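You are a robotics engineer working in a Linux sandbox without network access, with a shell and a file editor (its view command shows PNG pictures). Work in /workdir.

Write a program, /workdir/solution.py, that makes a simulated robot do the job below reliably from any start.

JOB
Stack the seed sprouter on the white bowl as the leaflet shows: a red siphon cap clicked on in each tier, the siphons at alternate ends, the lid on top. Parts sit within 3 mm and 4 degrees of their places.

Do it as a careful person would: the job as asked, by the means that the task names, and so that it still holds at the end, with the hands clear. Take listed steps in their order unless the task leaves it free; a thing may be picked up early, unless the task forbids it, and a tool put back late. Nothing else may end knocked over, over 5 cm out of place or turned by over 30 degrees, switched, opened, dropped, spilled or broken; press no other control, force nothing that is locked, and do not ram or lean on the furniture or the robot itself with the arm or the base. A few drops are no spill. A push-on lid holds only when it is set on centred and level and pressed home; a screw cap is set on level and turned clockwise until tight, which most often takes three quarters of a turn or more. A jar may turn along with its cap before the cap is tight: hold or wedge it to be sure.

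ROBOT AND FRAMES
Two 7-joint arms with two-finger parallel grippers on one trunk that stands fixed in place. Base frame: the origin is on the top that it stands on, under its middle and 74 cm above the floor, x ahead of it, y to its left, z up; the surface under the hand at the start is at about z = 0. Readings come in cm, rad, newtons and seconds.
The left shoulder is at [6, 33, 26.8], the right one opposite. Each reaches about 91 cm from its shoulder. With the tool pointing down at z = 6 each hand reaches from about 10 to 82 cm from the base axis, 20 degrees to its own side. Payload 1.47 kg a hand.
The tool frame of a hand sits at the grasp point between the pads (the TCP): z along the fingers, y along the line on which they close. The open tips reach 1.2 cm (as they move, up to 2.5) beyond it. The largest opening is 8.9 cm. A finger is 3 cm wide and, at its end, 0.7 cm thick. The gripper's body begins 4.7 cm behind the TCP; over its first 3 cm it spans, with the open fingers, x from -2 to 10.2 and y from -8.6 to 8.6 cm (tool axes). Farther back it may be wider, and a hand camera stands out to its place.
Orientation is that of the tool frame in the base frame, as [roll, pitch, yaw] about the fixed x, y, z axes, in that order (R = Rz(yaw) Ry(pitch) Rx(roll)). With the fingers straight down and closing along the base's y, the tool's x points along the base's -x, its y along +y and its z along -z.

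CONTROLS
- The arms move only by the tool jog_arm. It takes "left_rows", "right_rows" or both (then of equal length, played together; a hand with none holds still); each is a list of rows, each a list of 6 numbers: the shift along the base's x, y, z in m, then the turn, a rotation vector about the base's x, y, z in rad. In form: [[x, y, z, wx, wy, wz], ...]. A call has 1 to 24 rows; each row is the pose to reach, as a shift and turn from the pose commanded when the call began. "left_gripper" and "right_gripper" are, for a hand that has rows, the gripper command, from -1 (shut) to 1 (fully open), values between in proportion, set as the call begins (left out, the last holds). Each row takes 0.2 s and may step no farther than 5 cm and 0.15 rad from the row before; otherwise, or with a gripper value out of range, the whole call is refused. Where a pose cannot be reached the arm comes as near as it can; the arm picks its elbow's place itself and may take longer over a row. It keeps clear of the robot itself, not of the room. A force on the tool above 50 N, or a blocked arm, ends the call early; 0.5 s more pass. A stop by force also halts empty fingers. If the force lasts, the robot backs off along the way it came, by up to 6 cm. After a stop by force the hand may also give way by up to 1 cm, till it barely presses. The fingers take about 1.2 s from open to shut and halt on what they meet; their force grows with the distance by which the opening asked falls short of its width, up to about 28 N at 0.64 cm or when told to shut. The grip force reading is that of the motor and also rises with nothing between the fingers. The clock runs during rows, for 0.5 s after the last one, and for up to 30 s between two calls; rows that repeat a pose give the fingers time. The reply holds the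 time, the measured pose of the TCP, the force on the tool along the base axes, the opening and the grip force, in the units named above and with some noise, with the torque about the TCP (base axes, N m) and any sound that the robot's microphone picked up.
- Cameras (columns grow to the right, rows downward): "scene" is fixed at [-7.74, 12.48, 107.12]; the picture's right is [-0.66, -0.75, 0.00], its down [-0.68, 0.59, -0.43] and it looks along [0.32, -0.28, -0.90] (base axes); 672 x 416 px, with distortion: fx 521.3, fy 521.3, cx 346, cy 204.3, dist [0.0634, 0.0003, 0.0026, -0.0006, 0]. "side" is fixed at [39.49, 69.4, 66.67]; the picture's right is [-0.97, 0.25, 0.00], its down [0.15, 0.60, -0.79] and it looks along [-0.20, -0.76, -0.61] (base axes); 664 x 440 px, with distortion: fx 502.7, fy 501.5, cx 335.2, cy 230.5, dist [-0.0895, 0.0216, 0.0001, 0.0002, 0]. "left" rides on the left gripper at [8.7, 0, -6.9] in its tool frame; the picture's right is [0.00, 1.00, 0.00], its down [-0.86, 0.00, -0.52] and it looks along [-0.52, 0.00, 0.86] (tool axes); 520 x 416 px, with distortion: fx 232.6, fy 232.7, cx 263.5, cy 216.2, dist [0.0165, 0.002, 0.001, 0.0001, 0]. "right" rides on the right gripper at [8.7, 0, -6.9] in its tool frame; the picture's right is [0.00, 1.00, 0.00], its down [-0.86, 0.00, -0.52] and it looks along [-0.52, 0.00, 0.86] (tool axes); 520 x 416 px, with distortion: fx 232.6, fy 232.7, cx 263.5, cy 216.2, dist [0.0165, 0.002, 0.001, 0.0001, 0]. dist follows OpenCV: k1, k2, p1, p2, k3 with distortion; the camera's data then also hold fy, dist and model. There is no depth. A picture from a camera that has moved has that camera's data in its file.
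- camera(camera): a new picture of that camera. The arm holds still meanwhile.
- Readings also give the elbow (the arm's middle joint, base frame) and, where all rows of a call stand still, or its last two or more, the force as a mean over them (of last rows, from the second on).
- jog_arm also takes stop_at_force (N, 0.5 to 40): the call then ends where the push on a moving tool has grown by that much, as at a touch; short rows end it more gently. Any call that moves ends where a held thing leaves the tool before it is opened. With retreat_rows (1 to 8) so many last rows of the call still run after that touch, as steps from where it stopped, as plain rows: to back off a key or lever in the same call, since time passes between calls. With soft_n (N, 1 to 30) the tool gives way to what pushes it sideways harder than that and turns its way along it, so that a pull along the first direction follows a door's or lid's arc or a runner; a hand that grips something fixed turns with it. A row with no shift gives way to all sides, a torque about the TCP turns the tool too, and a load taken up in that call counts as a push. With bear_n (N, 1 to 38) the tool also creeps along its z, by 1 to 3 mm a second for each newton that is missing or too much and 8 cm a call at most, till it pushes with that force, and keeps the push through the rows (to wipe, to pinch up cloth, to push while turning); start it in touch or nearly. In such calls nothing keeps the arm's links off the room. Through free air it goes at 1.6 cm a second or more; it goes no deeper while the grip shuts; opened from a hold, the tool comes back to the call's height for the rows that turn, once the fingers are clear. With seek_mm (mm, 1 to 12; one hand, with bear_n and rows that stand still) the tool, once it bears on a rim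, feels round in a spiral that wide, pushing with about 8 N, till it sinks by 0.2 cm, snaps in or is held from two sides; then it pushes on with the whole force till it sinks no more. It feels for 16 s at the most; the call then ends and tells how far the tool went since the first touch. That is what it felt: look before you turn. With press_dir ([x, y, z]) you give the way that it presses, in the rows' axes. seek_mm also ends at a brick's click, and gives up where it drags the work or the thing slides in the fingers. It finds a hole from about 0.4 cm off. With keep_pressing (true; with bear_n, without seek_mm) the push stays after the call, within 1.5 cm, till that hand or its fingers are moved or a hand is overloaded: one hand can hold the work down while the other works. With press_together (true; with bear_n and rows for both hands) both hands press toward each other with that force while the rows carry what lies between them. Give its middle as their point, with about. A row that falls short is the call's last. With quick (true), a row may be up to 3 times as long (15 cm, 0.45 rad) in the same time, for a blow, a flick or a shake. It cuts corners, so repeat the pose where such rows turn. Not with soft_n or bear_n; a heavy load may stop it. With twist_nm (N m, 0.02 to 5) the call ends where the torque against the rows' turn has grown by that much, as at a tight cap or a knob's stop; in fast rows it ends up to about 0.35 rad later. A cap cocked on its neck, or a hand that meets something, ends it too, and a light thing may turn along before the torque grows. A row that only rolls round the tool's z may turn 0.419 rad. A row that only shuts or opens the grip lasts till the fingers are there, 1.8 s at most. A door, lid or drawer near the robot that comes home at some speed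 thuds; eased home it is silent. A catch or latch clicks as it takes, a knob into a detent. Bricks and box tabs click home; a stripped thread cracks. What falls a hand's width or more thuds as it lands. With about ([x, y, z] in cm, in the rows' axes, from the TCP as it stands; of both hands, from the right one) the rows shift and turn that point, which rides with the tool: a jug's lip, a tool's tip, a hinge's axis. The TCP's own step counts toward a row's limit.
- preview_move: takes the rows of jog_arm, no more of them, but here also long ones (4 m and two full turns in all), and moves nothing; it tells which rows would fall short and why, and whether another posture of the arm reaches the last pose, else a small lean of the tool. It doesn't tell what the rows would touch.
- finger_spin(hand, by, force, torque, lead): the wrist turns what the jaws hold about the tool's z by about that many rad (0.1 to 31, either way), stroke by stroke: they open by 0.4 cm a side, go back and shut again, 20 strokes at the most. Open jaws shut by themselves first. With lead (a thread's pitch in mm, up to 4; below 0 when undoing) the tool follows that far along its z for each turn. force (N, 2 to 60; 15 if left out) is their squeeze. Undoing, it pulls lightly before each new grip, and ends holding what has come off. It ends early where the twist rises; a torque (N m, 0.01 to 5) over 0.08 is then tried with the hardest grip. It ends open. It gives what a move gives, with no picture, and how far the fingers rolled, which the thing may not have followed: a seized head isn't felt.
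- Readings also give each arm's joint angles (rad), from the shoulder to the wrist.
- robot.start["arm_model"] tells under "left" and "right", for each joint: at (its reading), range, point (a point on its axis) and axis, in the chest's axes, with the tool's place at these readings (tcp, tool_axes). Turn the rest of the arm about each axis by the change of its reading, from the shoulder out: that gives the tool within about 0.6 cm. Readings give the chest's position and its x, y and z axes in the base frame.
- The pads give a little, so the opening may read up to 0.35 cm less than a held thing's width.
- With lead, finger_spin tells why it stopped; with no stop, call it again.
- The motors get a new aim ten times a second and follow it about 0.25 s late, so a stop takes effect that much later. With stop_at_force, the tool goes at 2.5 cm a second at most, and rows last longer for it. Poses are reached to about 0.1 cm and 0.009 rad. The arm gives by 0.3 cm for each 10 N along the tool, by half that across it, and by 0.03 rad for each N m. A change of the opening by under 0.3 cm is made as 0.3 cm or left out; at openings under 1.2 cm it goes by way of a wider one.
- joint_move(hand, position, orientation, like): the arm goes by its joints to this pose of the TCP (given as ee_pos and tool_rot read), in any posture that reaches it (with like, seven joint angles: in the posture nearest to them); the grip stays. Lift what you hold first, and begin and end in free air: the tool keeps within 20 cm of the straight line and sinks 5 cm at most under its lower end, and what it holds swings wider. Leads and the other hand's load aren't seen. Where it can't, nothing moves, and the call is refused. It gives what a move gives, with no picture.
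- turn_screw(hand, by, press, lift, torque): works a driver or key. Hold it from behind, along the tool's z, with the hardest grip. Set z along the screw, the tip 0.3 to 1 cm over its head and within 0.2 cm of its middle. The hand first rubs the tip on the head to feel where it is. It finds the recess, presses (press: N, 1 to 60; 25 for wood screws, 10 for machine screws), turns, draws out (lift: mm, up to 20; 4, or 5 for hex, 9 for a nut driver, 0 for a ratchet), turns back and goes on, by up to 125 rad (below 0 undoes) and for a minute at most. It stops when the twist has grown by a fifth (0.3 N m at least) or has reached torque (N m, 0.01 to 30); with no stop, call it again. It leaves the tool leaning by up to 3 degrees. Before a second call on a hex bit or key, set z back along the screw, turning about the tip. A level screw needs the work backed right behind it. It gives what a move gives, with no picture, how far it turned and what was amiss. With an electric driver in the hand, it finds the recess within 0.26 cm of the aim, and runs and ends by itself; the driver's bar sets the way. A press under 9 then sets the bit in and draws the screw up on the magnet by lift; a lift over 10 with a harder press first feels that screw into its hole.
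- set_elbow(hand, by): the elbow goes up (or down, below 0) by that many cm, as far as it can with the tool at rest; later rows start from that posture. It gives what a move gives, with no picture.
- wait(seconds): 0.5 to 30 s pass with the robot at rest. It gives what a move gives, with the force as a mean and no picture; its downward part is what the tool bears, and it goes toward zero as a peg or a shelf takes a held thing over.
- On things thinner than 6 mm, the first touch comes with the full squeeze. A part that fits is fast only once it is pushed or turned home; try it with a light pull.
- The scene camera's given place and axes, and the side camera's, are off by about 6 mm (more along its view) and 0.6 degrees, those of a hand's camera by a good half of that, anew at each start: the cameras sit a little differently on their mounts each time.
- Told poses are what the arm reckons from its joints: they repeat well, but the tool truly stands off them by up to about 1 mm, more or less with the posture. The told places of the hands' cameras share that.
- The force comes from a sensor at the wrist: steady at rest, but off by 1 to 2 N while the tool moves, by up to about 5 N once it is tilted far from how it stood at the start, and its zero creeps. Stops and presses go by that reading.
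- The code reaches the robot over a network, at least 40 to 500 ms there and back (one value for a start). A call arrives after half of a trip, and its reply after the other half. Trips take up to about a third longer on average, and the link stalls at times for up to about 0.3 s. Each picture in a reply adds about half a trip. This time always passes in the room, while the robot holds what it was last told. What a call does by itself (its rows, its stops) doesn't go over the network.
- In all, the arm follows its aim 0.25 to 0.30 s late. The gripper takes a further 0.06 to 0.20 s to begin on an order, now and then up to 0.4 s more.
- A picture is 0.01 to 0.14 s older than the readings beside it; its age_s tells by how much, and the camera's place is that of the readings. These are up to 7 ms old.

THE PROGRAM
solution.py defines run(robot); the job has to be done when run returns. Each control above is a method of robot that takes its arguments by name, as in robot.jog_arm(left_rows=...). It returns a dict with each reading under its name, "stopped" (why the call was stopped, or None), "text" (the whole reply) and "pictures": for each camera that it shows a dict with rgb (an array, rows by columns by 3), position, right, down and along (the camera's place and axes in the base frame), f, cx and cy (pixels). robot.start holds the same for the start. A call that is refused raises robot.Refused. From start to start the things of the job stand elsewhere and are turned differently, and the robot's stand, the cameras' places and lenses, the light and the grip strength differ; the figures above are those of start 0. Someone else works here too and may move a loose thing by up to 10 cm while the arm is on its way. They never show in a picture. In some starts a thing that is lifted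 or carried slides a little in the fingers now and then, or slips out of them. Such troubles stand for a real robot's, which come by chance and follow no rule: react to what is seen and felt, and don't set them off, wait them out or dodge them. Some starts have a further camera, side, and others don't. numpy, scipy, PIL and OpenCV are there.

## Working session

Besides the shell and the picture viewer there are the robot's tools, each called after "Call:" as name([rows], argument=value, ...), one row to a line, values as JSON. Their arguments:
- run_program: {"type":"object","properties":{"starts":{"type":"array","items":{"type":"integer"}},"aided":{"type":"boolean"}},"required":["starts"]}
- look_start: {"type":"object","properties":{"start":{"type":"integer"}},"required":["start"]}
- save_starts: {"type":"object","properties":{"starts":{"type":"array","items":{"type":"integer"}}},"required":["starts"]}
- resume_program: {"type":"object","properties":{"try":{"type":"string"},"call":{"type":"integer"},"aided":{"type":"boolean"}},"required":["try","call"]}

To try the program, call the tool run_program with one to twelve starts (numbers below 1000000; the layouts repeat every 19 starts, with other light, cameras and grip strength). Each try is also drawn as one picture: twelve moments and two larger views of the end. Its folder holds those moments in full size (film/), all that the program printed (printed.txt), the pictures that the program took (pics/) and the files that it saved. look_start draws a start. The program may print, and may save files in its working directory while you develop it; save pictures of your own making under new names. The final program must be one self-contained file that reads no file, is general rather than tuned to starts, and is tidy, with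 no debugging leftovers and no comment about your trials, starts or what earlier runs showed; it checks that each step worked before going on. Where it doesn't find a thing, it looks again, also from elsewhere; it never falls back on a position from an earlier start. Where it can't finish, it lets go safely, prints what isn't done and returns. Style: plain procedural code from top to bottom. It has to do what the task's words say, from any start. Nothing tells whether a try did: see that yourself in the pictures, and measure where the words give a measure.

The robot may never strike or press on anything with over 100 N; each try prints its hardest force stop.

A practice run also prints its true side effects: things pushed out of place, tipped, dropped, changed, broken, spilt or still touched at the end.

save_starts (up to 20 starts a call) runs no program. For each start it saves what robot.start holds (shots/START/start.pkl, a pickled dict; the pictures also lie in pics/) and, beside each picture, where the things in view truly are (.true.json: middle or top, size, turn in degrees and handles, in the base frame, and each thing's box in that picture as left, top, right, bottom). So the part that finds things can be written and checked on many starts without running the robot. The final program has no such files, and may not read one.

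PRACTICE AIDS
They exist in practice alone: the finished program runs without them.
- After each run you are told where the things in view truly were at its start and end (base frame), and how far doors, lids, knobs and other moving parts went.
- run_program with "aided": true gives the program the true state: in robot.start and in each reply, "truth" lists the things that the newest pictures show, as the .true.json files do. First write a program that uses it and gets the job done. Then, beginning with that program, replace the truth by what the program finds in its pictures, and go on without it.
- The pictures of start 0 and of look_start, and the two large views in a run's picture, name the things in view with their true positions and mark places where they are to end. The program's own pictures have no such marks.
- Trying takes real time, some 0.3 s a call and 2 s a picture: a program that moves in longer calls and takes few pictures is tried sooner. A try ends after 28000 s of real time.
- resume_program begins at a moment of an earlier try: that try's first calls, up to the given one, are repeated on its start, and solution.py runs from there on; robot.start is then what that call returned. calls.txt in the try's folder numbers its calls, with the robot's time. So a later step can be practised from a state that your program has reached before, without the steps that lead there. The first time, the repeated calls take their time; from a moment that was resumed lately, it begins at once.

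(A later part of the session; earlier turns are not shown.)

```bash
cd /workdir; cat src/d_look.py src/e_handle.py
```

```text
# ---------------------------------------------------------------- looking about

def busy_penalty(hand):
    """It is worth a little to go on with the arm that is at work."""
    return 0.6 * (np.abs(joints(hand) - PARKED).max() < 0.2)


def aim(target, eyes, hands=HANDS, most=22.0):
    """A plan to put a hand camera at one of these (cost, place), with the target well in its picture."""
    options = []
    for cost, place in eyes:
        sight = unit(target - place)
        for lean in (CAMERA_SLANT, 12.0, -8.0):
            for yaw in range(0, 360, 30):
                R = tool_axes(yaw, lean)
                off = np.degrees(np.arccos(min(1.0, sight @ R @ CAMERA_ALONG)))
                if off < most and sight @ R @ CAMERA_DOWN < 0.15:
                    options.append({"cost": cost + off / 50, "route": [(place - R @ CAMERA_PLACE, R)]})
    return cheapest(choose(hand, [{**option, "cost": option["cost"] + busy_penalty(hand)} for option in options],
                           WIDE, floor=SAFE_HEIGHT + 0.4) for hand in hands)


def look(plan):
    if not (plan and travel(plan)):
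        return None
    set_gap(plan["hand"], WIDE)
    return take_picture(plan["hand"])


def look_down(target, height, hands=HANDS):
    eyes = [(np.hypot(x, y) / 3 + up / 5, target + [x, y, height + up])
            for x, y in ((0, 0), (3, 0), (0, 3), (0, -3), (7, 0)) for up in (0, 4)]
    return look(aim(target, eyes, hands))


def nearer_hand(item):
    return "left" if item["p"][1] > 0 else "right"


def box_round(item, reach):
    x, y, _ = item["p"]
    return x - reach, x + reach, y - reach, y + reach


def same_way(item, like):
    """These things look the same after half a turn: take the way round that is nearer to the known one."""
    return item if item["R"][:, 0] @ like["R"][:, 0] > 0 else {**item, "R": item["R"] @ turn("z", 180)}


def well_seen(item, share=0.6):
    return item is not None and item["found"] > share and item["spread"] < 0.25


def stack_top():
    return stack_parts()[-1]


def note_stack(top):
    yaw = yaw_of(top["R"]) + 180 * max(state["level"] - 1, 0)
    state["bowl"] = thing("bowl", top["p"] - UP * TIER_RISE * state["level"], turn("z", yaw))
    if state["level"] == 0 or np.linalg.norm(top["p"][:2] - state["plumb"]) > 0.5:
        state["plumb"] = top["p"][:2]


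def find_stack(view):
    """Measure the stack's top rim anew; someone may have shifted it."""
    top = stack_top()
    doubt = (1, 1, 0.1, 0.003, 0.003, 0.1)
    seen = fit([view], top, doubt, rim_only=True)
    if not well_seen(seen, 0.75):
        view = hide(view, [state["leaflet"]])
        rough = find_trays([view], top["kind"], top["p"][2], box_round(top, 12), 1)[0]
        again = fit([view], same_way(rough, top), doubt, rim_only=True)
        seen = again if again["found"] > seen["found"] else seen
    log("   stack", seen["p"], yaw_of(seen["R"]), "shift", seen["p"] - top["p"], "found", seen["found"], seen["spread"], "tilt", tilt_of(seen["R"]), off_truth(seen))
    if not well_seen(seen, 0.55) or abs(seen["p"][2] - top["p"][2]) > 0.5:
        return False
    note_stack(seen)
    return True


def extra_views():
    """Pictures from over the corners and the middle of the table."""
    views = []
    for x, y in ((22, 40), (45, 45), (33, 0), (14, -14), (24, state["side"] + 14), (48, state["side"] + 16)):
        views.append(look_down(np.array([x, y, 0.0]), 34))
    return [view for view in views if view]


def survey(thorough=False):
    """Find roughly all that is not stacked yet; tells whether all of it was found."""
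    views = extra_views() if thorough else []
    for hand in sorted(HANDS, key=busy_penalty) * 2:
        go_to(hand, LOOKOUT)
    for hand in HANDS:
        set_gap(hand, WIDE)
        views.append(take_picture(hand))
    if state["leaflet"] is None:
        state["leaflet"] = find_leaflet(views)
        state["side"], state["end"] = find_table_ends(views)
        if state["leaflet"] is not None:
            state["front"] = state["leaflet"]["p"][0] + LEAFLET_DEPTH
    views = [hide(view, [state["leaflet"]]) for view in views]
    table = (6, state["front"] - 5, state["side"] + 3, state["end"] - 3)
    lid = find_trays(views, "lid", BOARD + DEPTH["lid"], table, 1)[0]
    state["lid"] = lid if lid["score"] > 0.55 else None
    if state["level"] == 0 and state["astray"] is None:
        bowl = find_trays([hide(view, [state["lid"]]) for view in views], "bowl", BOWL_HEIGHT, table, 1)[0]
        if bowl["score"] > 0.5 and (state["bowl"] is None or np.linalg.norm(bowl["p"] - state["bowl"]["p"]) > 3):
            state["bowl"] = same_way(bowl, state["bowl"] or bowl)
    others = [hide(view, stack_parts() + [state["lid"]]) for view in views]
    tiers = find_trays(others, "tier", BOARD + DEPTH["tier"], table, 5)
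    taken = [item["p"] for item in stack_parts() + [state["lid"]] if item is not None] + list(SHOULDER.values())
    state["tiers"] = [tier for tier in tiers if tier["score"] > 0.42
                      and all(np.linalg.norm((tier["p"] - p)[:2]) > 6 for p in taken)][:3 - state["level"]]
    state["caps"] = []
    for view in sorted(views, key=lambda view: eye(view)[1]):
        for spot in red_spots(hide(view, stack_parts()), 1.5):
            x, y, _ = spot["p"]
            known = [cap for cap in state["caps"] if cap["source"] is not view]
            if -12 < x < state["front"] + 3 and state["side"] - 3 < y < state["end"] + 1:
                if all(np.linalg.norm(cap["p"] - spot["p"]) > 3 for cap in known):
                    state["caps"].append({**thing("cap", spot["p"], np.eye(3)), "source": view})
    log("survey", *[(t["kind"], t["p"], round(t["score"], 2)) for t in [lid] + tiers], "caps", [c["p"] for c in state["caps"]], "bowl", state["bowl"] and state["bowl"]["p"], state["side"], state["end"])
    return all_found()


def all_found():
    loose = len(state["tiers"]) + len(state["caps"]) + (state["lid"] is not None) + (state["astray"] is not None)
    return state["bowl"] is not None and loose + state["level"] + state["clicked"] + state["capped"] >= 7


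def bowl_views(hand):
    """Where to look at the bowl from: near and far, off the picture's middle, and from both long sides."""
    bowl = state["bowl"]
    outward = heading_of(bowl["p"] - SHOULDER[hand])
    views = []
    for yaw, aside, height in ((130, 0, 17), (0, 11, 24), (0, -11, 24), (-130, 0, 19)):
        options = []
        for swing in (0, 20, -20, 40, -40):
            for lean in (CAMERA_SLANT, 18.0):
                R = tool_axes(outward + yaw + swing, lean)
                place = bowl["p"] + UP * height + aside * R[:, 1]
                options.append({"cost": abs(swing) / 40 + (lean < 20), "route": [(place - R @ CAMERA_PLACE, R)]})
        views.append(options)
    for side in (90, -90):
        options = []
        for swing in (0, 15, -15, 30, -30):
            for slant in (44, 36):
                R = tool_axes(yaw_of(bowl["R"]) + side + swing, CAMERA_SLANT - slant)
                route = [(bowl["p"] - R @ (22 * CAMERA_ALONG + CAMERA_PLACE), R)]
                options.append({"cost": abs(swing) / 30 + (slant < 40), "route": route})
        views.insert(1 if (yaw_of(bowl["R"]) + side - outward) % 360 < 180 else -1, options)
    return views


def calibrate(hand):
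    """Learn how the hand's camera really sits, from the bowl; also see on which side the bowl's blue dot is."""
    sightings, plans = [], bowl_views(hand)
    for options in plans:
        view = look(choose(hand, options, WIDE, floor=SAFE_HEIGHT + 0.4))
        if view is None:
            continue
        view = hide(view, [state["leaflet"], state["lid"]])
        rough = same_way(find_trays([view], "bowl", BOWL_HEIGHT, box_round(state["bowl"], 12), 1)[0], state["bowl"])
        seen = fit([view], rough, (2, 2, 1, 0.02, 0.02, 0.2), rim_only=True)
        log("   bowl", seen["p"], yaw_of(seen["R"]), rough["score"], seen["found"], seen["spread"])
        if rough["score"] > 0.4 and np.linalg.norm((rough["p"] - state["bowl"]["p"])[:2]) > 3:
            state["bowl"] = rough
            return False
        if well_seen(seen):
            sightings.append((view, seen["edges"][0]))
    if len(sightings) < 4:
        return False
    bowl, agree = fit_mount(hand, state["bowl"], sightings)
    if not agree:
        state["mount"][hand] = np.zeros(6)
        return False
    state["dot"] += sum(dot_votes(view, bowl) for view, _ in sightings)
    note_stack(bowl)
    return True


def measure_tray(view, item):
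    """A loose tier or the lid in a near picture, wherever it now stands."""
    kind = item["kind"]
    masked = hide(view, [o for o in obstacles([item]) if o["kind"] in ("leaflet", "bowl")])
    seen = fit([view], item, STANDING[kind])
    if not well_seen(seen, 0.8):
        for rough in find_trays([masked], kind, item["p"][2], box_round(item, 12), 2):
            taken = any(np.linalg.norm((rough["p"] - o["p"])[:2]) < 4 for o in obstacles([item]) if o["kind"] == kind)
            for doubt in (STANDING[kind], (3, 3, 3, 0.3, 0.3, 0.3)) if rough["score"] > 0.35 and not taken else ():
                again = fit([view], same_way(rough, item), doubt, (20, 12, 6, 3, 2, 2))
                seen = again if again["found"] > seen["found"] + 0.05 else seen
    log("  ", kind, seen["p"], yaw_of(seen["R"]), "tilt", tilt_of(seen["R"]), "shift", seen["p"] - item["p"], "found", seen["found"], seen["spread"], off_truth(seen))
    if not well_seen(seen):
        return None
    shift = np.linalg.norm((seen["p"] - item["p"])[:2])
    item.update(p=seen["p"], R=seen["R"])
    return shift


def inspect_tray(item):
    """Look at a loose tier or the lid from straight above; of a tier, also see at which end its spigot is."""
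    votes = 0.0
    for height in (18, 21, 16, 24):
        view = look_down(item["p"], height, [nearer_hand(item)]) or look_down(item["p"], height)
        shift = measure_tray(view, item) if view else None
        if shift is None or shift > 2.5:
            continue
        votes += spigot_votes(view, item) if item["kind"] == "tier" else 9.0
        if abs(votes) > 1.5:
            item["R"] = item["R"] @ turn("z", 0 if votes > 0 else 180)
            return True
    return False


def nearest_spot(view, cap, reach=12.0):
    """The red spot that is this cap, and none of the others."""
    others = [c for c in state["caps"] if c is not cap]
    spots = red_spots(hide(view, [state["leaflet"]]), cap["p"][2])
    if state["clicked"] == state["level"] or cap["p"][2] < BOWL_HEIGHT:
        spots = [s for s in spots if all(sample(hide(view, stack_parts())["free"], s["pixel"][None]) > 0)]
    spots = [s for s in spots if np.linalg.norm(s["p"] - cap["p"]) < min(
        [reach] + [max(d, 12 * (d > 2.5)) for d in (np.linalg.norm((s["p"] - c["p"])[:2]) for c in others)])]
    return min(spots, key=lambda spot: np.linalg.norm(spot["p"] - cap["p"]), default=None)


def cap_eyes(cap, views, ends):
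    """Places to see a cap from: in free sight, well apart from the earlier ones and, if asked, facing an end."""
    eyes = []
    blocking = obstacles([cap])
    for slant in (0, 20, 35, 48):
        for heading in range(0, 360, 30) if slant else (0,):
            way = turn("z", heading) @ turn("y", slant) @ UP
            line = cap["p"] + np.linspace(1.5, 16, 20)[:, None] * way
            nearest = min([np.degrees(np.arccos(min(1, way @ unit(eye(view) - cap["p"])))) for view in views] + [40])
            room = min([distance_to(item, line).min() for item in blocking] + [1.6])
            facing = abs(way @ cap["R"][:, 2]) if ends else 1.0
            if room > 0.4 and nearest > 18 and facing > 0.45:
                cost = (40 - nearest) / 12 + 2.5 * (1.6 - room) + 8 * max(0.72 - facing, 0)
                cost += 0 if views else slant / 30
                eyes += [(cost, cap["p"] + 19 * way), (cost + 0.5, cap["p"] + 23 * way)]
    return eyes


def inspect_cap(cap, hands=HANDS):
    """Look at a cap from several sides till its place and axis are known; also try to see which end is open."""
    views, spots, missed, known = [], [], [], False
    for looks in range(7):
        plan = aim(cap["p"], cap_eyes(cap, views + missed, known), [views[0]["name"]] if views else hands)
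        if known and (plan is None or plan["cost"] > 6 or len(views) > 3):
            break
        if plan is None and views:
            hands, views, spots = [other(views[0]["name"])], [], []
            continue
        view = look(plan)
        if view is None:
            continue
        spot = nearest_spot(view, cap)
        if spot is None:
            missed.append(view)
            if len(missed) > 1:
                return False
            continue
        if np.linalg.norm(spot["p"] - cap["p"]) > 2.5:
            views, spots, known = [], [], False
            cap["p"] = spot["p"]
            continue
        views, spots = views + [view], spots + [spot]
        if len(views) == 1:
            cap["p"] = spot["p"]
            continue
        seen = fit_cap(views[-3:], spots[-3:])
        log("   cap", seen["p"], seen["R"][:, 2], "found", seen["found"], seen["spread"], off_truth(seen))
        known = well_seen(seen, 0.7 if looks < 3 else 0.55) and seen["p"][2] > 0.3
        if not known:
            views, spots = views[-1:], spots[-1:]
            continue
        votes = sum(hole_votes(view, seen) for view in views)
        cap.update(p=seen["p"], R=seen["R"] @ turn("x", 0 if votes >= 0 else 180), sure=abs(votes) >= 0.8)
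        if cap["sure"]:
            break
    return known
# ---------------------------------------------------------------- taking and putting down

def holding(hand):
    load = state["load"][hand]
    return load is not None and HELD_GAP[load["kind"]][0] < opening(hand) < HELD_GAP[load["kind"]][1]


def tool_for(item, load):
    """The tool pose at which a thing that sits so in the hand has this pose."""
    R = item["R"] @ load["R"].T
    return item["p"] - R @ load["p"], R


def grip(item, p, R, gap, cost=0.0):
    """The option of taking a thing, and nothing with it, at this tool pose; one like a failed grip costs more."""
    between = ground_grid(-1.4, 1.5, -gap / 2, gap / 2, 0.2, tip_reach(gap) - 0.2) @ R.T + p
    if any(distance_to(near, between).min() < 0 for near in obstacles([item]) if np.linalg.norm(near["p"] - p) < 13):
        cost = np.inf
    for place, axes, blocked_at in state["failed"]:
        if np.linalg.norm(place - item["p"]) < 2.0:
            alike = abs(axes[:, 1] @ R[:, 1]) > 0.9
            if blocked_at is None:
                cost += alike * (1.0 + 1.5 * (angle_between(axes, R) < 15))
            elif lowest(p, R, gap) < blocked_at + 0.05:
                cost += 3.0 + 3.0 * alike
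    # Next to an arm's foot a leaning hand comes in aslant.
    cramped = min(np.linalg.norm((item["p"] - top)[:2]) for top in SHOULDER.values()) < 11.5
    load, way = in_tool(p, R, item), UP - cramped * R[:, 2] * [1, 1, 0]
    route = [(p, R), hover_over(p, R, gap, load, way=way)]
< truncated lines 314-320 >
... else state["lid"]


def squared(load):
    """How a thing sits in the hand once the pads have drawn it to their middle and turned it flat to them."""
    R = load["R"]
    if load["kind"] == "tier":
        k = np.abs(R[1, :2]).argmax()
        normal = R[:, k] * np.sign(R[1, k])
        touched = -np.sign(load["p"][1]) * normal * ([HALF_LENGTH, HALF_WIDTH][k] - WALL / 2)
        twist = np.cross(normal, [0, 1, 0])
    else:
        touched = R[:, 2] * (load["kind"] == "lid")
        twist = np.cross(R[:, 2], unit(R[:, 2] * ([0, 1, 0] if abs(R[1, 2]) > 0.7 else [1, 0, 1])))
    rotation = Rotation.from_rotvec(twist).as_matrix()
    return thing(load["kind"], (load["p"] + touched) * [1, 0, 1] - rotation @ touched, rotation @ R)


def firmness(middle, axis):
    """How well the pads cover a cap with this middle and axis in the tool frame, from 0 to 1."""
    points = middle[..., None, :] + np.linspace(-CAP_HALF, CAP_HALF, 23)[:, None] * axis
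    by_ends = 0.5 * (abs(axis[1]) > 0.7)
    depth = np.minimum(PAD_HALF - np.abs(points[..., 0]), tip_reach(2 * CAP_RADIUS) + by_ends - points[..., 2])
    return np.clip(depth / 0.4, 0, 1).mean(-1)


def take(item, plan):
    """From the pose over a thing: go down, shut the fingers on it and lift it."""
    hand, way = plan["hand"], plan["approach"]
    p, R = tool_for(item, plan["load"])
    short = lower(hand, p, R, way=way) if settle(hand, p + way * (pose(hand)[0][2] - p[2]), R) else 9.0
    now = in_tool(*pose(hand), item)
    blocked = short > 0.3 and not (item["kind"] == "cap" and short < 1.2 and firmness(now["p"], now["R"][:, 2]) > 0.14)
    blocked_at = lowest(*pose(hand), opening(hand)) if blocked else None
    if short > 0.08:
        rise(hand, 0.1)
    if not blocked:
        set_gap(hand, 0)
        state["load"][hand] = squared(in_tool(*pose(hand), item))
        log("   shut", opening(hand), force(hand), state["load"][hand]["p"])
    if holding(hand):
        forget(item)
        state["taken"] = item
    else:
        state["failed"].append((item["p"], R, blocked_at))
    jog(hand, pose(hand)[0] + way * (2.5 if way[:2].any() else 1.0), pace=0.3)
    if holding(hand):
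        come_clear(hand)
    return holding(hand)


def clicked():
    return "snap" in state["heard"] or "click" in state["heard"]


def press(hand, newtons):
    """Press down harder and harder, easing off any side load, till a click is heard or this force is reached."""
    zero, way = force(hand), [np.zeros(3)]
    for _ in range(16):
        push = force(hand) - zero
        if clicked() or push[2] > newtons - 1:
            break
        shift = np.r_[np.clip(0.02 * push[:2], -0.15, 0.15), -np.clip(0.03 * (newtons - push[2]), 0.06, 0.2)]
        if call("jog_arm", **{hand + "_rows": [np.r_[shift / 100, 0, 0, 0].tolist()] * 2})["stopped"]:
            return
        way.append(way[-1] + shift)
        log("   press", pose(hand)[0], force(hand), state["heard"])
    call("jog_arm", **{hand + "_rows": [np.r_[(step - way[-1]) / 100, 0, 0, 0].tolist() for step in way[::-1]]})


def let_go(hand):
    """Open the fingers a little and draw them straight up."""
    state["load"][hand] = None
    set_gap(hand, max(opening(hand) + 1.0, OPEN_GAP["tier"]))
    rise(hand, 3.5, pace=1.0)


def free_places(kind, spare=()):
    """The places where tiers or the lid once stood, and where there is room for such a thing now."""
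    points = corners(kind) * [1, 1, 0] * (2.5 if kind == "cap" else 1) + UP
    return [place for place in state["places"] if (kind != "cap" or place["kind"] == "tier")
            and all(distance_to(item, placed(place, points)).min() > 0.2 for item in obstacles(spare))]


def put_back(hand):
    """Set down what a hand still holds, as it stood before, on a free place."""
    load = state["load"][hand]
    if holding(hand):
        come_clear(hand)
        options = []
        for place in free_places(load["kind"]):
            for yaw in range(0, 360, 30 if load["kind"] == "cap" else 180):
                if load["kind"] == "cap":
                    R = turn("z", yaw) @ state["taken"]["R"]
                    goal = thing("cap", place["p"] + UP * cap_height(R[2, 2]), R)
                else:
                    goal = thing(load["kind"], place["p"] + UP * DEPTH[load["kind"]], place["R"] @ turn("z", yaw))
                p, R = tool_for(goal, load)
                options.append({"cost": np.linalg.norm(p - pose(hand)[0]) / 30,
                                "route": [(p, R), hover_over(p, R, opening(hand), load)]})
        plan = choose(hand, options, opening(hand), load)
        if plan:
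            travel(plan)
        for _ in range(8):
            p, R = pose(hand)
            if not holding(hand) or jog(hand, p - UP * 4, pace=0.2, stop_at_force=3.5):
                break
    if load is not None:
        let_go(hand)


def check_load(hand, view):
    """See how the held thing sits in the fingers now; it may have slid.

    Of a cap, one picture cannot tell which way it slid, so one that did counts as not held well.
    """
    item, frame = held(hand), pose(hand)
    kind = item["kind"]
    doubt = np.array(SLIDE[kind])
    view = hide({**view, "free": view["near"]}, [state["leaflet"]] * (kind == "lid"))
    seen = fit([view], item, doubt, (6, 3, 2, 2), kind == "cap", frame)
    if kind == "cap":
        log("   cap in hand", in_tool(*frame, seen)["p"] - state["load"][hand]["p"], "found", seen["found"], off_truth(item))
        return seen["found"] > 0.5 and np.linalg.norm(seen["p"] - item["p"]) < 0.3
    if seen["found"] < 0.85:
        slides = [np.array([x, 0, z, 0, pitch, 0]) for x in np.arange(-1.6, 1.7, 0.2) for z in np.arange(-0.6, 1.7, 0.3)
                  for pitch in np.arange(-0.21, 0.22, 0.035)]
        again = fit([view], moved(item, best_change(view, item, slides, frame, False), frame), doubt, frame=frame)
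        seen = again if again["found"] > seen["found"] + 0.05 else seen
    log("   in hand", in_tool(*frame, seen)["p"], "shift", in_tool(*frame, seen)["p"] - state["load"][hand]["p"], "turn", np.degrees(Rotation.from_matrix(frame[1].T @ seen["R"] @ item["R"].T @ frame[1]).as_rotvec()), "found", seen["found"], seen["spread"], off_truth(seen))
    if well_seen(seen):
        state["load"][hand] = in_tool(*frame, seen)
    return well_seen(seen)


def look_pose(R, load):
    """Where, with these tool axes, the camera sees the stack's rim past what the hand holds."""
    top = stack_top()
    ahead, aside = unit(R[:, 0] * [1, 1, 0]), unit(R[:, 1] * [1, 1, 0])
    length, width = np.abs(np.array([ahead, aside]) @ top["R"][:, :2]) @ [HALF_LENGTH, HALF_WIDTH]
    offset = {"tier": (length - 1.5) * ahead + (width - 1.5) * np.sign(load["p"][1]) * aside + UP * 15,
              "cap": (length - 1.5) * ahead + UP * 15, "lid": 2.0 * ahead + UP * 21}[load["kind"]]
    return top["p"] + offset - R @ CAMERA_PLACE, R


def seats(kind):
    """The ways in which the next thing of this kind may sit on the stack."""
    top = stack_top()
    if kind == "tier":
        return [tier_seat(state["level"])]
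    if kind == "lid":
        return [thing("lid", top["p"] + UP * LID_PLATE, top["R"] @ turn("z", yaw)) for yaw in (0, 180)]
    return [thing("cap", placed(top, SPIGOT + UP * CAP_HALF), top["R"] @ turn("z", yaw)) for yaw in range(0, 360, 15)]


def seat_options(load):
    """Routes from a seat on the stack up to the pose for looking at it, for a thing that sits so in the hand."""
    options = []
    for way, seat in enumerate(seats(load["kind"])):
        p, R = tool_for(seat, load)
        askew = abs(R[:, 1] @ stack_top()["R"][:, 0]) if load["kind"] == "cap" else 0.0
        if askew < 0.3:
            options.append({"cost": 4 * askew, "way": way, "route": [(p, R), (p + UP * 4, R), look_pose(R, load)]})
    return options


def bring_to_stack(hand):
    """Carry the held thing to just over its seat, measuring both on the way; gives the seat, or None."""
    load = state["load"][hand]
    for _ in range(3):
        plan = choose(hand, seat_options(load), opening(hand))
        before = stack_top()["p"]
        if not (plan and travel(plan) and holding(hand) and find_stack(hide(take_picture(hand), [held(hand)]))):
            return None
        if np.linalg.norm(stack_top()["p"] - before) < 1.5:
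            break
    seat = seats(load["kind"])[plan["way"]]
    for _ in range(3):
        p, R = tool_for(seat, state["load"][hand])
        over = p + UP * (4.2 if load["kind"] == "cap" else 2.6)
        if jog(hand, np.r_[p[:2], max(pose(hand)[0][2] - 2, over[2])], R, pace=1.2) or not settle(hand, over, R):
            return None
        if not (holding(hand) and check_load(hand, take_picture(hand))):
            return None
        if np.linalg.norm(tool_for(seat, state["load"][hand])[0] - p) < 0.3:
            return seat
    return None


# ---------------------------------------------------------------- tiers and lid

def tray_grips(item):
    """Ways to hold the lid by its knob, or to pinch a tier's wall; the tool leans only where it has to.

    Best is a long side, 2 cm behind its middle: then the camera looks down inside the front wall and sees a clean rim.
    """
    if item["kind"] == "lid":
        tip, leans = tip_reach(2 * KNOB_RADIUS), (0, 20, -20, 35, -35)
        spots = [(min(abs(swing) / 10, 6), UP * 0.35, yaw + swing)
                 for yaw in (90, -90) for swing in (0, 15, -15, 45, -45, 90)]
    else:
        tip, leans = tip_reach(WALL), (0, 25, -25)
        spots = [(cost, [-ahead * way, side * (HALF_WIDTH - WALL / 2), -2.0], 90 - 90 * way)
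                 for ahead, cost in ((2, 0), (4, 1.5), (0, 2), (-2, 2), (-4, 3)) for side in (1, -1) for way in (1, -1)]
        spots += [(3.5, [WALL / 2 - HALF_LENGTH, 0, -2.0], yaw) for yaw in (90, -90)]
    options = []
    for lean in leans:
        for cost, spot, yaw in spots:
            R = tool_axes(yaw, lean)
            p = spot + UP * PAD_HALF * abs(R[2, 0]) - tip * R[:, 2]
            options.append(grip(item, placed(item, p), item["R"] @ R, OPEN_GAP[item["kind"]], cost + abs(lean) / 4))
    return options


def tray_plan(item, hand):
    """The best grip with which this hand can take a tier or the lid; with one that cannot seat it, it is only moved."""
    options = tray_grips(item)
    onward = [(k, seat["route"]) for k, option in enumerate(options) for seat in seat_options(option["load"])]
    costs = best_postures(hand, [route for _, route in onward], 1.0, None, [item], -0.5)[0]
    for k, option in enumerate(options):
        seating = [cost for (owner, _), cost in zip(onward, costs) if owner == k]
        option["cost"] += busy_penalty(hand) + min([DETOUR] + seating)
    return choose(hand, options, OPEN_GAP[item["kind"]], spare=[item])


def take_tray(item):
    """Pick up a tier or the lid, unless it has been moved since it was inspected; gives the hand that holds it."""
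    for _ in range(3):
        plan = cheapest(tray_plan(item, hand) for hand in HANDS) if inspect_tray(item) else None
        log("  grip", plan and (plan["hand"], plan["cost"], plan["load"]["p"], plan["posture"]))
        if plan is None or not travel(plan):
            break
        set_gap(plan["hand"], plan["gap"])
        before = dict(item)
        shift = measure_tray(take_picture(plan["hand"]), item)
        if shift is not None and shift < 0.5 and angle_between(item["R"], before["R"]) < 4:
            item.update(before)
            if tilt_of(item["R"]) < 2 and item["p"][2] < BOARD + DEPTH[item["kind"]] + 0.5 and plan["cost"] < DETOUR:
                state["places"].append({**item, "p": item["p"] - UP * DEPTH[item["kind"]]})
            return plan["hand"] if take(item, plan) else None
    return None


def nest(hand):
    """Lower the held tier or lid till its foot is inside the rim below, and let go of it.

    Each foot has a little play, which is used to draw the stack plumb over the bowl.
    """
    for nudge in NUDGES:
        seat = bring_to_stack(hand)
        if seat is None:
            return False
        p, R = tool_for(seat, state["load"][hand])
        aim_at = p + [*nudge, 0]
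        settle(hand, aim_at + UP * 1.3, R)
        short = lower(hand, aim_at - UP * 0.4, R) - 0.4 if holding(hand) else 0.0
        log("  nest", short, state["read"][hand + "_ft_torque"])
        if not holding(hand):
            return False
        if -0.3 < short < 0.33:
            settle(hand, p + [*0.8 * (state["plumb"] - seat["p"][:2]), short], R)
            log("  pull", state["plumb"] - seat["p"][:2], pose(hand)[0] - p, force(hand))
            let_go(hand)
            return True
        rise(hand, 3.0)
    return False


def on_stack(kind, view):
    """The tier or lid that lies on the stack, if one does, and whether it is seated there."""
    seat = seats(kind)[0]
    seen = fit([view], seat, (1, 1, 0.5, 0.05, 0.05, 0.1), rim_only=True)
    if not well_seen(seen, 0.8):
        rough = find_trays([view], kind, seat["p"][2], box_round(seat, 7), 1)[0]
        again = fit([view], same_way(rough, seat), (2, 2, 1.5, 0.2, 0.2, 0.2), (20, 12, 6, 3, 2, 2))
        seen = again if again["found"] > seen["found"] + 0.05 else seen
    off = in_tool(seat["p"], seat["R"], seen)
    log("  on stack", kind, off["p"], "yaw", yaw_of(off["R"]), "tilt", tilt_of(seen["R"]), "found", seen["found"], seen["spread"], off_truth(seen))
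    if not well_seen(seen) or off["p"][2] < -2.0:
        return None, False
    seated = abs(off["p"][2]) < 0.25 and tilt_of(seen["R"]) < 1.6 and np.linalg.norm(off["p"][:2]) < 1.0
    return seen, seated and (kind == "lid" or spigot_votes(view, seen) > -1)


def check_top(kind, attempt, hand):
    """Look whether the next tier, or the lid, sits on the stack as it should; one that does not is noted as loose."""
    view = look_down(seats(kind)[0]["p"], 18, [hand]) or look_down(seats(kind)[0]["p"], 18)
    seen, seated = on_stack(kind, view) if view else (None, False)
    if seated and kind == "lid":
        log("  lid off plumb", seen["p"][:2] - state["plumb"])
        seated = np.linalg.norm(seen["p"][:2] - state["plumb"]) < 0.22 + 0.05 * attempt
    state["astray"] = None if seated else seen
    if view and seen is None:
        find_stack(view)
    if seated and kind == "tier":
        state["level"] += 1
        note_stack(seen)
    return seated


def stack_tier(attempt):
    """Stack the next tier; the one nearest to the caps goes first, which makes room for handling them."""
    caps = np.mean([cap["p"] for cap in state["caps"]] or [np.zeros(3)], axis=0)
    tiers = sorted(state["tiers"], key=lambda tier: np.linalg.norm(tier["p"] - caps))
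    hand = take_tray(state["astray"] or tiers[attempt // 2 % len(tiers)]) if tiers else None
    return hand is not None and nest(hand) and check_top("tier", attempt, hand)


def close_lid(attempt):
    hand = take_tray(state["lid"]) if state["lid"] else None
    return hand is not None and nest(hand) and check_top("lid", attempt, hand)
```

```bash
cd /workdir; cat src/f_caps.py src/g_run.py; ls runs/041_start5009 runs/041_start5009/pics; cat runs/041_start5009/printed.txt
```

```text
# ---------------------------------------------------------------- caps

def cap_height(upward):
    """How high a cap's middle is over its lowest point, given the upward part of its axis."""
    return CAP_RADIUS * np.sqrt(max(1 - upward ** 2, 0)) + CAP_HALF * abs(upward)


def pad_place(axis, leans, aside=0.0, step=0.0):
    """Where in the tool frame to hold a cap so that the finger tips stay off the table, or a step in it, at both leans.

    Also gives how firm that hold is, from 0 to 1.
    """
    tip = tip_reach(2 * CAP_RADIUS)
    x, z = np.meshgrid(np.arange(-2, 2.01, 0.05), tip + np.arange(-1.2, 1.2, 0.05))
    middle = np.stack([x, 0 * x, z], -1).reshape(-1, 3)
    firm = firmness(middle, axis) - (0.3 if aside else 0.02) * np.abs(middle[:, 0] - aside)
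    for lean, spare in zip(leans, (0.12 + step, -0.05)):
        up = tool_axes(0, lean)[2]
        firm[tip * up[2] - PAD_HALF * abs(up[0]) - middle @ up + cap_height(axis @ up) < spare] = -1
    return middle[firm.argmax()], firm.max()


def upright_lean(axis):
    """The lean of the tool at which a cap with this axis in the tool frame stands upright."""
    return np.degrees(np.arctan2(axis[0], -axis[2]))


def turning_grips(cap):
    """Ways to take a cap across its side in order to stand it up, or to turn it halfway there."""
    axis = cap["R"][:, 2]
    heading = heading_of(axis)
    options, holds = [], {}
    for lean in LEANS:
        for yaw in range(0, 360, 30) if abs(axis[2]) > 0.96 else (heading, heading + 180):
            R = tool_axes(yaw, lean)
            standing = upright_lean(axis @ R)
            for cost, then in ((0, round(standing)), (4, round(wrap(standing + 90))), (4, round(wrap(standing - 90)))):
                for aside in (0.0, 0.9, -0.9) if lean == then == 0 else (0.0,):
                    if min(LEANS) <= then <= max(LEANS):
                        key = (lean, then, aside, round(standing))
                        holds[key] = holds.get(key) or pad_place(axis @ R, (lean, then), aside)
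                        middle, firm = holds[key]
                        if firm > 0.15:
                            extra = 1 - firm + 2 * abs(aside) + max(-30 - min(lean, then), 0) / 20
                            option = grip(cap, cap["p"] - R @ middle, R, OPEN_GAP["cap"], cost + extra)
                            options.append({**option, "then": then})
    return options


def carrying_grips(cap):
    """Ways to take a cap anyhow, best across its side or its ends, only to lay it down in a better place."""
    axis = cap["R"][:, 2]
    heading = heading_of(axis)
    options = []
    for lean in LEANS:
        middle = pad_place(np.array([0.0, 1.0, 0.0]), (lean, lean))[0]
        for swing in range(0, 360, 15):
            R = tool_axes(heading + swing, lean)
            across = abs(axis @ R[:, 1])
            cost = abs(lean) / 40 + 8 * across * np.sqrt(max(1 - across ** 2, 0)) + 5.5
            # A cap that lies against something is taken by the edge of the pads.
            for aside in (0, 0.9, -0.9, 1.3, -1.3) if lean == 0 else -np.sign(lean) * np.arange(0, 2.5, 0.3):
                p = cap["p"] - R @ middle + aside * turn("z", heading + swing)[:, 0]
                firm = firmness((cap["p"] - p) @ R, axis @ R)
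                if firm > 0.15 or aside == 0:
                    extra = 1 + abs(aside) + 3 * (1 - firm) if aside else 0.0
                    options.append({**grip(cap, p, R, 3.7, cost + extra), "then": lean})
    # Next to a board's edge the finger tips have to stay above the board.
    for lean in (0, -15, 15, -30, 30) if cap["p"][2] < cap_height(axis[2]) + BOARD / 2 else ():
        for yaw in range(0, 360, 30) if abs(axis[2]) > 0.96 else (heading + 90, heading - 90):
            R = tool_axes(yaw, lean)
            middle, firm = pad_place(axis @ R, (lean, lean), step=BOARD)
            if firm > 0.15:
                options.append({**grip(cap, cap["p"] - R @ middle, R, 3.7, 7.0 + abs(lean) / 15 - firm), "then": lean})
    return options


def set_down_plan(hand, load, lean, cap, spots):
    """On which of these spots to set a cap down at this lean: near by and, if it lies, handy to stand up."""
    axis = tool_axes(0, lean) @ load["R"][:, 2]
    swing = heading_of(axis) if abs(axis[2]) < 0.7 else 0.0
    options = []
    for place, heading, onward in spots:
        R = tool_axes(heading - swing, lean)
        p = place + UP * cap_height(axis[2]) - R @ load["p"]
        cost = np.linalg.norm((place - cap["p"])[:2]) / 20 + (0 if axis[2] > 0.7 else onward if axis[2] > -0.7 else 10)
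        options.append({"cost": cost, "route": [(p, R), hover_over(p, R, OPEN_GAP["cap"], load, LOW_HEIGHT)]})
    return choose(hand, options, OPEN_GAP["cap"], spare=[cap])


def cap_spots(cap):
    """Free places and headings to lay a cap on, each with what it then costs to stand the cap up."""
    spots = [(place["p"], heading, 0.0) for place in free_places("cap", [cap]) or state["places"][:1]
             for heading in range(0, 360, 30)]
    lying = [thing("cap", place + UP * CAP_RADIUS, turn("z", heading) @ turn("y", 90)) for place, heading, _ in spots]
    costs = np.full(len(spots), DETOUR)
    for option in turning_grips(lying[0]) if spots else ():
        poses = [tool_for(goal, option["load"]) for goal in lying]
        routes = [[(p, R), hover_over(p, R, option["gap"], option["load"])] for p, R in poses]
        for hand in HANDS if abs(upright_lean(option["load"]["R"][:, 2]) - option["then"]) < 1 else ():
            down = set_down_plan(hand, option["load"], option["then"], cap, spots)
            if down:
                costs = np.minimum(costs, best_postures(hand, routes, 3.5, None, [cap], -0.5)[0] + down["cost"] + 0.6)
    return [(place, heading, cost) for (place, heading, _), cost in zip(spots, costs)]


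def regrasp_plan(cap):
    """The best way to take a cap and set it down nearer to upright."""
    options = [option for option in turning_grips(cap) + carrying_grips(cap) if option["cost"] < np.inf]
    spots, best = cap_spots(cap), None
    for hand in HANDS if options else ():
        costs, postures = best_postures(hand, [option["route"] for option in options], 3.5, None, [cap], -0.5)
        costs += [option["cost"] + busy_penalty(hand) for option in options]
        onward = {}
        for k in np.argsort(costs):
            if costs[k] + 0.3 > (best["cost"] if best else 1e3):
                break
            option, load = options[k], squared(options[k]["load"])
            key = (option["then"], *np.round(load["R"][:, 2], 1))
            if key not in onward:
                onward[key] = set_down_plan(hand, load, option["then"], cap, spots)
            if onward[key]:
                cost = costs[k] + onward[key]["cost"]
                best = cheapest([best, {**option, "cost": cost, "hand": hand, "posture": postures[k], "spots": spots}])
    return best


def direct_plan(cap, hand):
    """The best way for this hand to take an upright cap from above and bring it to its spigot."""
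    if cap["R"][2, 2] < 0.96 or not cap["sure"]:
        return None
    p = cap["p"] + UP * (tip_reach(2 * CAP_RADIUS) - 0.2)
    options = [grip(cap, p, tool_axes(yaw), OPEN_GAP["cap"], busy_penalty(hand)) for yaw in range(0, 360, 15)]
    onward = choose(hand, seat_options(options[0]["load"]), 2 * CAP_RADIUS, spare=[cap])
    plan = choose(hand, options, OPEN_GAP["cap"], spare=[cap]) if onward else None
    return plan and {**plan, "cost": plan["cost"] + onward["cost"]}


def take_cap(cap, plan):
    """Go over a cap, see that it is still there, and pick it up."""
    hand = plan["hand"]
    if not travel(plan):
        return False
    set_gap(hand, plan["gap"])
    view = take_picture(hand)
    doubt = (0.2, 0.2, 0.08, 0.002, 0.002, 0.03)
    seen = fit([{**view, "free": view["near"]}], cap, doubt, (8, 4, 2, 2), frame=(cap["p"], np.eye(3)))
    log("   cap from hover", seen["p"] - cap["p"], "found", seen["found"], off_truth(seen))
    if seen["found"] < 0.45 or np.linalg.norm(seen["p"] - cap["p"]) > 0.7:
        state["failed"].append((cap["p"], pose(hand)[1], None))
        return False
    cap.update(p=seen["p"], R=seen["R"])
    return take(cap, plan)


def set_cap_down(hand, lean, spots):
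    """Set the held cap down on a free place at this lean of the tool; gives the cap as it should then be."""
    plan = set_down_plan(hand, state["load"][hand], lean, held(hand), spots)
    if not (plan and travel(plan) and holding(hand)):
        return None
    p, R = plan["route"][0]
    short = lower(hand, p - UP * 0.6, R, touch=3.0) - 0.6
    log("  set down", short, opening(hand))
    if not holding(hand) or short > 1.0:
        return None
    rise(hand, 0.05)
    cap = held(hand)
    let_go(hand)
    state["caps"].append(cap)
    return cap


def set_on_spigot(hand):
    """Slip the held cap over the top tier's spigot and let go of it there."""
    state["heard"] = ""
    for nudge in NUDGES:
        seat = bring_to_stack(hand)
        if seat is None:
            break
        seat["p"][:2] += nudge
        p, R = tool_for(seat, state["load"][hand])
        settle(hand, p + UP * 3.0, R)
        if holding(hand) and not jog(hand, p + UP * 1.7, R, pace=0.15, stop_at_force=3.5):
            lower(hand, p - UP * 0.4, R)
        log("  cap touch", pose(hand)[0] - p, force(hand))
        # A cap that has only brushed the spigot slides on at the next push.
        if holding(hand) and 0.6 < pose(hand)[0][2] - p[2] < 1.7:
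            lower(hand, p - UP * 0.2, R, touch=5.0)
            log("  cap again", pose(hand)[0] - p, force(hand))
        if not holding(hand):
            break
        if pose(hand)[0][2] - p[2] < 0.75:
            let_go(hand)
            return True
        rise(hand, 3.0)
    return False


def on_spigot(cap):
    where = (cap["p"] - stack_top()["p"]) @ stack_top()["R"]
    return np.linalg.norm((where - SPIGOT)[:2]) < CAP_RADIUS and where[2] > SPIGOT[2]


def cap_in_tier(view):
    """The cap that a picture shows in the top tier, if any; glare may leave too little of its red to go by."""
    top = stack_top()
    for spot in red_spots(view, top["p"][2] - 1.8):
        where = (spot["p"] - top["p"]) @ top["R"]
        log("  cap in tier", where, spot["area"]) if across_outline(where) < 0 else None
        if across_outline(where) < 0 and spot["area"] > 1.2:
            return thing("cap", spot["p"], np.eye(3))
    return None


def check_cap():
    """Look from several sides whether a cap is on the top tier's spigot; one that lies loose in the tier is noted."""
    state.update(capped=False, astray=None)
    for shift in ((0, 0, 0), (0, 7, 0), (0, -7, 0), (0, 0, 10)):
        view = look_down(placed(stack_top(), np.array(shift)), 18)
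        cap = cap_in_tier(view) if view and find_stack(view) else None
        if cap and on_spigot(cap):
            state.update(capped=True, astray=None)
            break
        state["astray"] = state["astray"] or cap
    return state["capped"]


def press_cap():
    """Press the cap on the spigot with the shut finger tips till it clicks home."""
    tips = thing("cap", UP * (tip_reach(0) + CAP_HALF), tool_axes(0))
    options = seat_options(tips)
    plan = cheapest(choose(hand, [{**option, "cost": option["cost"] + busy_penalty(hand)} for option in options], 0.0)
                    for hand in HANDS)
    view = look(plan)
    if not (view and find_stack(view)):
        return
    cap = cap_in_tier(view)
    if cap is None or on_spigot(cap):
        hand = plan["hand"]
        set_gap(hand, 0)
        p, R = tool_for(seats("cap")[plan["way"]], tips)
        if settle(hand, p + UP * 2.0, R) and 0.1 < lower(hand, p - UP * 0.5, R) < 1.4:
            press(hand, 46)
        rise(hand, 5.0, pace=0.8)


def bring_cap(cap):
    """Take a cap, set it down and take it again till it stands upright in the hand; then set it on the spigot.

    Where a cap on the table offers no square grip, the one next to it goes first and makes room.
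    """
    hands, passed = HANDS, []
    for _ in range(7):
        if cap is None or not inspect_cap(cap, hands):
            break
        if on_spigot(cap):
            forget(cap)
            return True
        plan = cheapest(direct_plan(cap, hand) for hand in HANDS) or regrasp_plan(cap)
        log("  cap plan", plan and (plan["hand"], round(plan["cost"], 2), plan.get("then"), plan["load"]["p"], plan["load"]["R"][:, 2], plan["posture"]))
        passed.append(cap)
        beside = [c for c in state["caps"] if np.linalg.norm(c["p"] - cap["p"]) < 8 and not any(c is p for p in passed)]
        if beside and state["astray"] is None and (plan is None or 0.15 < abs(plan["load"]["R"][1, 2]) < 0.98):
            cap, hands = beside[0], HANDS
            continue
        if plan is None or not take_cap(cap, plan):
            break
        if "then" not in plan:
            return set_on_spigot(plan["hand"])
        cap, hands = set_cap_down(plan["hand"], plan["then"], plan["spots"]), [plan["hand"]]
    return False


def fit_siphon(attempt):
    """Set a cap on the top tier's spigot and click it home."""
    caps = sorted(state["caps"], key=lambda cap: np.linalg.norm(cap["p"] - stack_top()["p"]))
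    if caps and not state["capped"]:
        state["capped"] = bring_cap(state["astray"] or caps[attempt // 3 % len(caps)])
    if state["capped"] and not clicked():
        press_cap()
    if not (state["capped"] and clicked() and check_cap()):
        return False
    state.update(clicked=state["clicked"] + 1, capped=False, heard="")
    return True
# ---------------------------------------------------------------- the job

def look_again(kind, attempt):
    """After a failed step: put down what is held and find everything anew; tells whether the step is done after all."""
    for hand in HANDS:
        put_back(hand)
    if kind == "cap":
        check_cap()
    elif kind is not None and check_top(kind, attempt, max(HANDS, key=busy_penalty)):
        return True
    if attempt % 4 == 3 or not survey():
        survey(thorough=True)
    if state["astray"] is not None:
        astray = state["astray"]
        for item in obstacles():
            if item["kind"] == kind and np.linalg.norm((item["p"] - astray["p"])[:2]) < (2 if kind == "cap" else 7):
                forget(item)
        if kind == "lid":
            state["lid"] = astray
        else:
            state[kind + "s"].append(astray)
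    return False


def succeeds(action, *arguments):
    """An action has also failed where the robot refuses a call, or where a picture holds too little to compute with."""
    try:
        return action(*arguments)
    except (state["robot"].Refused, ValueError) as trouble:
        print("An action was broken off:", trouble)
        return False


def persist(step, kind, tries):
    """Try a step till it is seen to have worked."""
    for attempt in range(tries):
        log("STEP", step.__name__, attempt, "level", state["level"])
        if succeeds(step, attempt) or succeeds(look_again, kind, attempt):
            state["astray"] = None
            return True
    return False


def get_ready(attempt):
    """Find the parts, learn how the hand cameras sit, and see which way round the bowl stands."""
    if attempt == 0 and not survey():
        return False
    for hand in HANDS:
        if state["bowl"] is None or not (state["mount"][hand].any() or calibrate(hand)):
            return False
    log("dot", state["dot"])
    if state["dot"] < 0:
        state["bowl"]["R"] = state["bowl"]["R"] @ turn("z", 180)
    return True


def withdraw(hand):
    """Set down what the hand may still hold and take it clear of the work."""
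    put_back(hand)
    return go_to(hand, LOOKOUT)


def run(robot):
    state.update(
        robot=robot, read=dict(robot.start), heard="", load={hand: None for hand in HANDS}, taken=None,
        # the cameras: the wood's colour in each, and how each sits off its told place
        wood={}, mount={hand: np.zeros(6) for hand in HANDS},
        # the things; astray is one that lies unseated on the stack, places are where tiers and lid have stood
        bowl=None, leaflet=None, lid=None, tiers=[], caps=[], astray=None, places=[],
        # the stack: tiers on it, caps clicked home, a cap on the top spigot, its axis, the side of its blue dot
        level=0, clicked=0, capped=False, plumb=None, dot=0.0,
        # grips and postures that did not work
        failed=[], unreached={hand: [] for hand in HANDS})
    # Till the walls are seen, the arms go no farther out than they stand at the start.
    centres, radii = robot_balls("right", joints("right"), WIDE)[:2]
    state.update(front=62.0, side=min(-47.0, (centres[0, :, 1] - radii).min() - 0.5))
    steps = [("finding the parts", get_ready, None, 5)]
    for number in (1, 2, 3):
        steps += [(f"tier {number}", stack_tier, "tier", 8), (f"the cap of tier {number}", fit_siphon, "cap", 12)]
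    steps.append(("the lid", close_lid, "lid", 8))
    while steps and persist(*steps[0][1:]):
        steps.pop(0)
    for hand in sorted(HANDS, key=busy_penalty):
        succeeds(withdraw, hand)
    print("Not done: " + ", ".join(step[0] for step in steps) + "." if steps else "The sprouter is stacked.")
runs/041_start5009:
calls.txt
film
film.png
pics
printed.txt
solution.py

runs/041_start5009/pics:
000_left.json
000_left.png
000_right.json
000_right.png
000_scene.json
000_scene.png
000_side.json
000_side.png
010_right.json
010_right.png
012_left.json
012_left.png
018_right.json
018_right.png
022_right.json
022_right.png
025_right.json
025_right.png
029_right.json
029_right.png
033_right.json
033_right.png
036_right.json
036_right.png
044_left.json
044_left.png
048_left.json
048_left.png
052_left.json
052_left.png
055_left.json
055_left.png
059_left.json
059_left.png
063_left.json
063_left.png
071_right.json
071_right.png
076_right.json
076_right.png
089_right.json
089_right.png
096_right.json
096_right.png
110_right.json
110_right.png
114_right.json
114_right.png
120_right.json
120_right.png
130_left.json
130_left.png
142_left.json
142_left.png
148_left.json
148_left.png
162_left.json
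162_left.png
181_left.json
181_left.png
185_left.json
185_left.png
189_left.json
189_left.png
199_left.json
199_left.png
206_left.json
206_left.png
220_left.json
220_left.png
223_left.json
223_left.png
227_left.json
227_left.png
231_left.json
231_left.png
243_left.json
243_left.png
249_left.json
249_left.png
262_left.json
262_left.png
283_left.json
283_left.png
286_left.json
286_left.png
290_left.json
290_left.png
300_left.json
300_left.png
315_right.json
315_right.png
323_right.json
323_right.png
326_left.json
326_left.png
330_left.json
330_left.png
334_left.json
334_left.png
347_left.json
347_left.png
362_right.json
362_right.png
370_right.json
370_right.png
373_left.json
373_left.png
377_left.json
377_left.png
381_left.json
381_left.png
391_left.json
391_left.png
406_right.json
406_right.png
413_right.json
413_right.png
416_left.json
416_left.png
420_left.json
420_left.png
425_left.json
425_left.png
434_left.json
434_left.png
449_right.json
449_right.png
458_left.json
458_left.png
461_left.json
461_left.png
465_left.json
465_left.png
468_left.json
468_left.png
473_left.json
473_left.png
477_left.json
477_left.png
483_right.json
483_right.png
485_left.json
485_left.png
490_left.json
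490_left.png
494_left.json
494_left.png
510_right.json
510_right.png
517_right.json
517_right.png
520_left.json
520_left.png
524_left.json
524_left.png
528_left.json
528_left.png
538_left.json
538_left.png
552_right.json
552_right.png
560_right.json
560_right.png
563_left.json
563_left.png
567_left.json
567_left.png
571_left.json
571_left.png
583_left.json
583_left.png
598_right.json
598_right.png
605_right.json
605_right.png
608_left.json
608_left.png
612_left.json
612_left.png
617_left.json
617_left.png
633_right.json
633_right.png
642_left.json
642_left.png
646_left.json
646_left.png
649_left.json
649_left.png
652_left.json
652_left.png
657_left.json
657_left.png
661_left.json
661_left.png
667_right.json
667_right.png
669_left.json
669_left.png
Not done: tier 3, the cap of tier 3, the lid.
```

```bash
cd /workdir; sed -n 245,305p runs/041_start5009/calls.txt | cut -c1-260
```

```text
245 387.9 s joint_move
246 389.2 s wait
247 389.5 s camera
248 391.8 s joint_move
249 393.9 s jog_arm
250 395.3 s wait
251 395.6 s camera
252 399.5 s jog_arm
253 402.6 s jog_arm
254 404.2 s jog_arm
255 405.9 s jog_arm
256 407.9 s jog_arm
257 409.8 s joint_move
258 412.4 s joint_move
259 413.7 s wait
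260 414.0 s camera
261 416.8 s joint_move
262 419.0 s joint_move
263 423.9 s jog_arm
264 426.0 s jog_arm
265 427.5 s jog_arm
266 429.2 s jog_arm
267 431.1 s joint_move
268 432.9 s joint_move
269 434.9 s joint_move
270 436.2 s joint_move
271 437.6 s joint_move
272 439.1 s joint_move
273 440.4 s wait
274 440.7 s camera
275 442.5 s joint_move
276 443.9 s joint_move
277 445.2 s joint_move
278 446.6 s joint_move
279 448.4 s joint_move
280 449.7 s wait
281 450.0 s camera
282 452.2 s jog_arm
283 453.5 s wait
284 453.8 s camera
285 456.2 s joint_move
286 459.9 s joint_move
287 461.1 s wait
288 461.4 s camera
289 465.9 s joint_move
290 467.9 s jog_arm
291 469.2 s wait
292 469.5 s camera
293 470.8 s jog_arm
294 471.9 s jog_arm
295 473.0 s jog_arm
296 476.7 s jog_arm
297 479.9 s jog_arm
298 481.5 s jog_arm
299 483.2 s jog_arm
300 485.1 s jog_arm
301 486.6 s joint_move
302 488.1 s joint_move
303 489.4 s wait
304 489.7 s camera
305 491.6 s joint_move
```

```bash
cd /workdir; cat > /tmp/m.py <<'E'
from PIL import Image
import sys
names=sys.argv[2:]
ims=[Image.open(f"runs/{sys.argv[1]}/pics/{n}.png").convert("RGB") for n in names]
w,h=520,416
cols=3
rows=(len(ims)+cols-1)//cols
o=Image.new("RGB",(w*cols,h*rows))
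for i,im in enumerate(ims): o.paste(im.resize((w,h)),((i%cols)*w,(i//cols)*h))
o.save("v/m.png")
E
python /tmp/m.py 041_start5009 249_left 262_left 283_left 286_left 290_left 300_left
```

```text
(no output)
```

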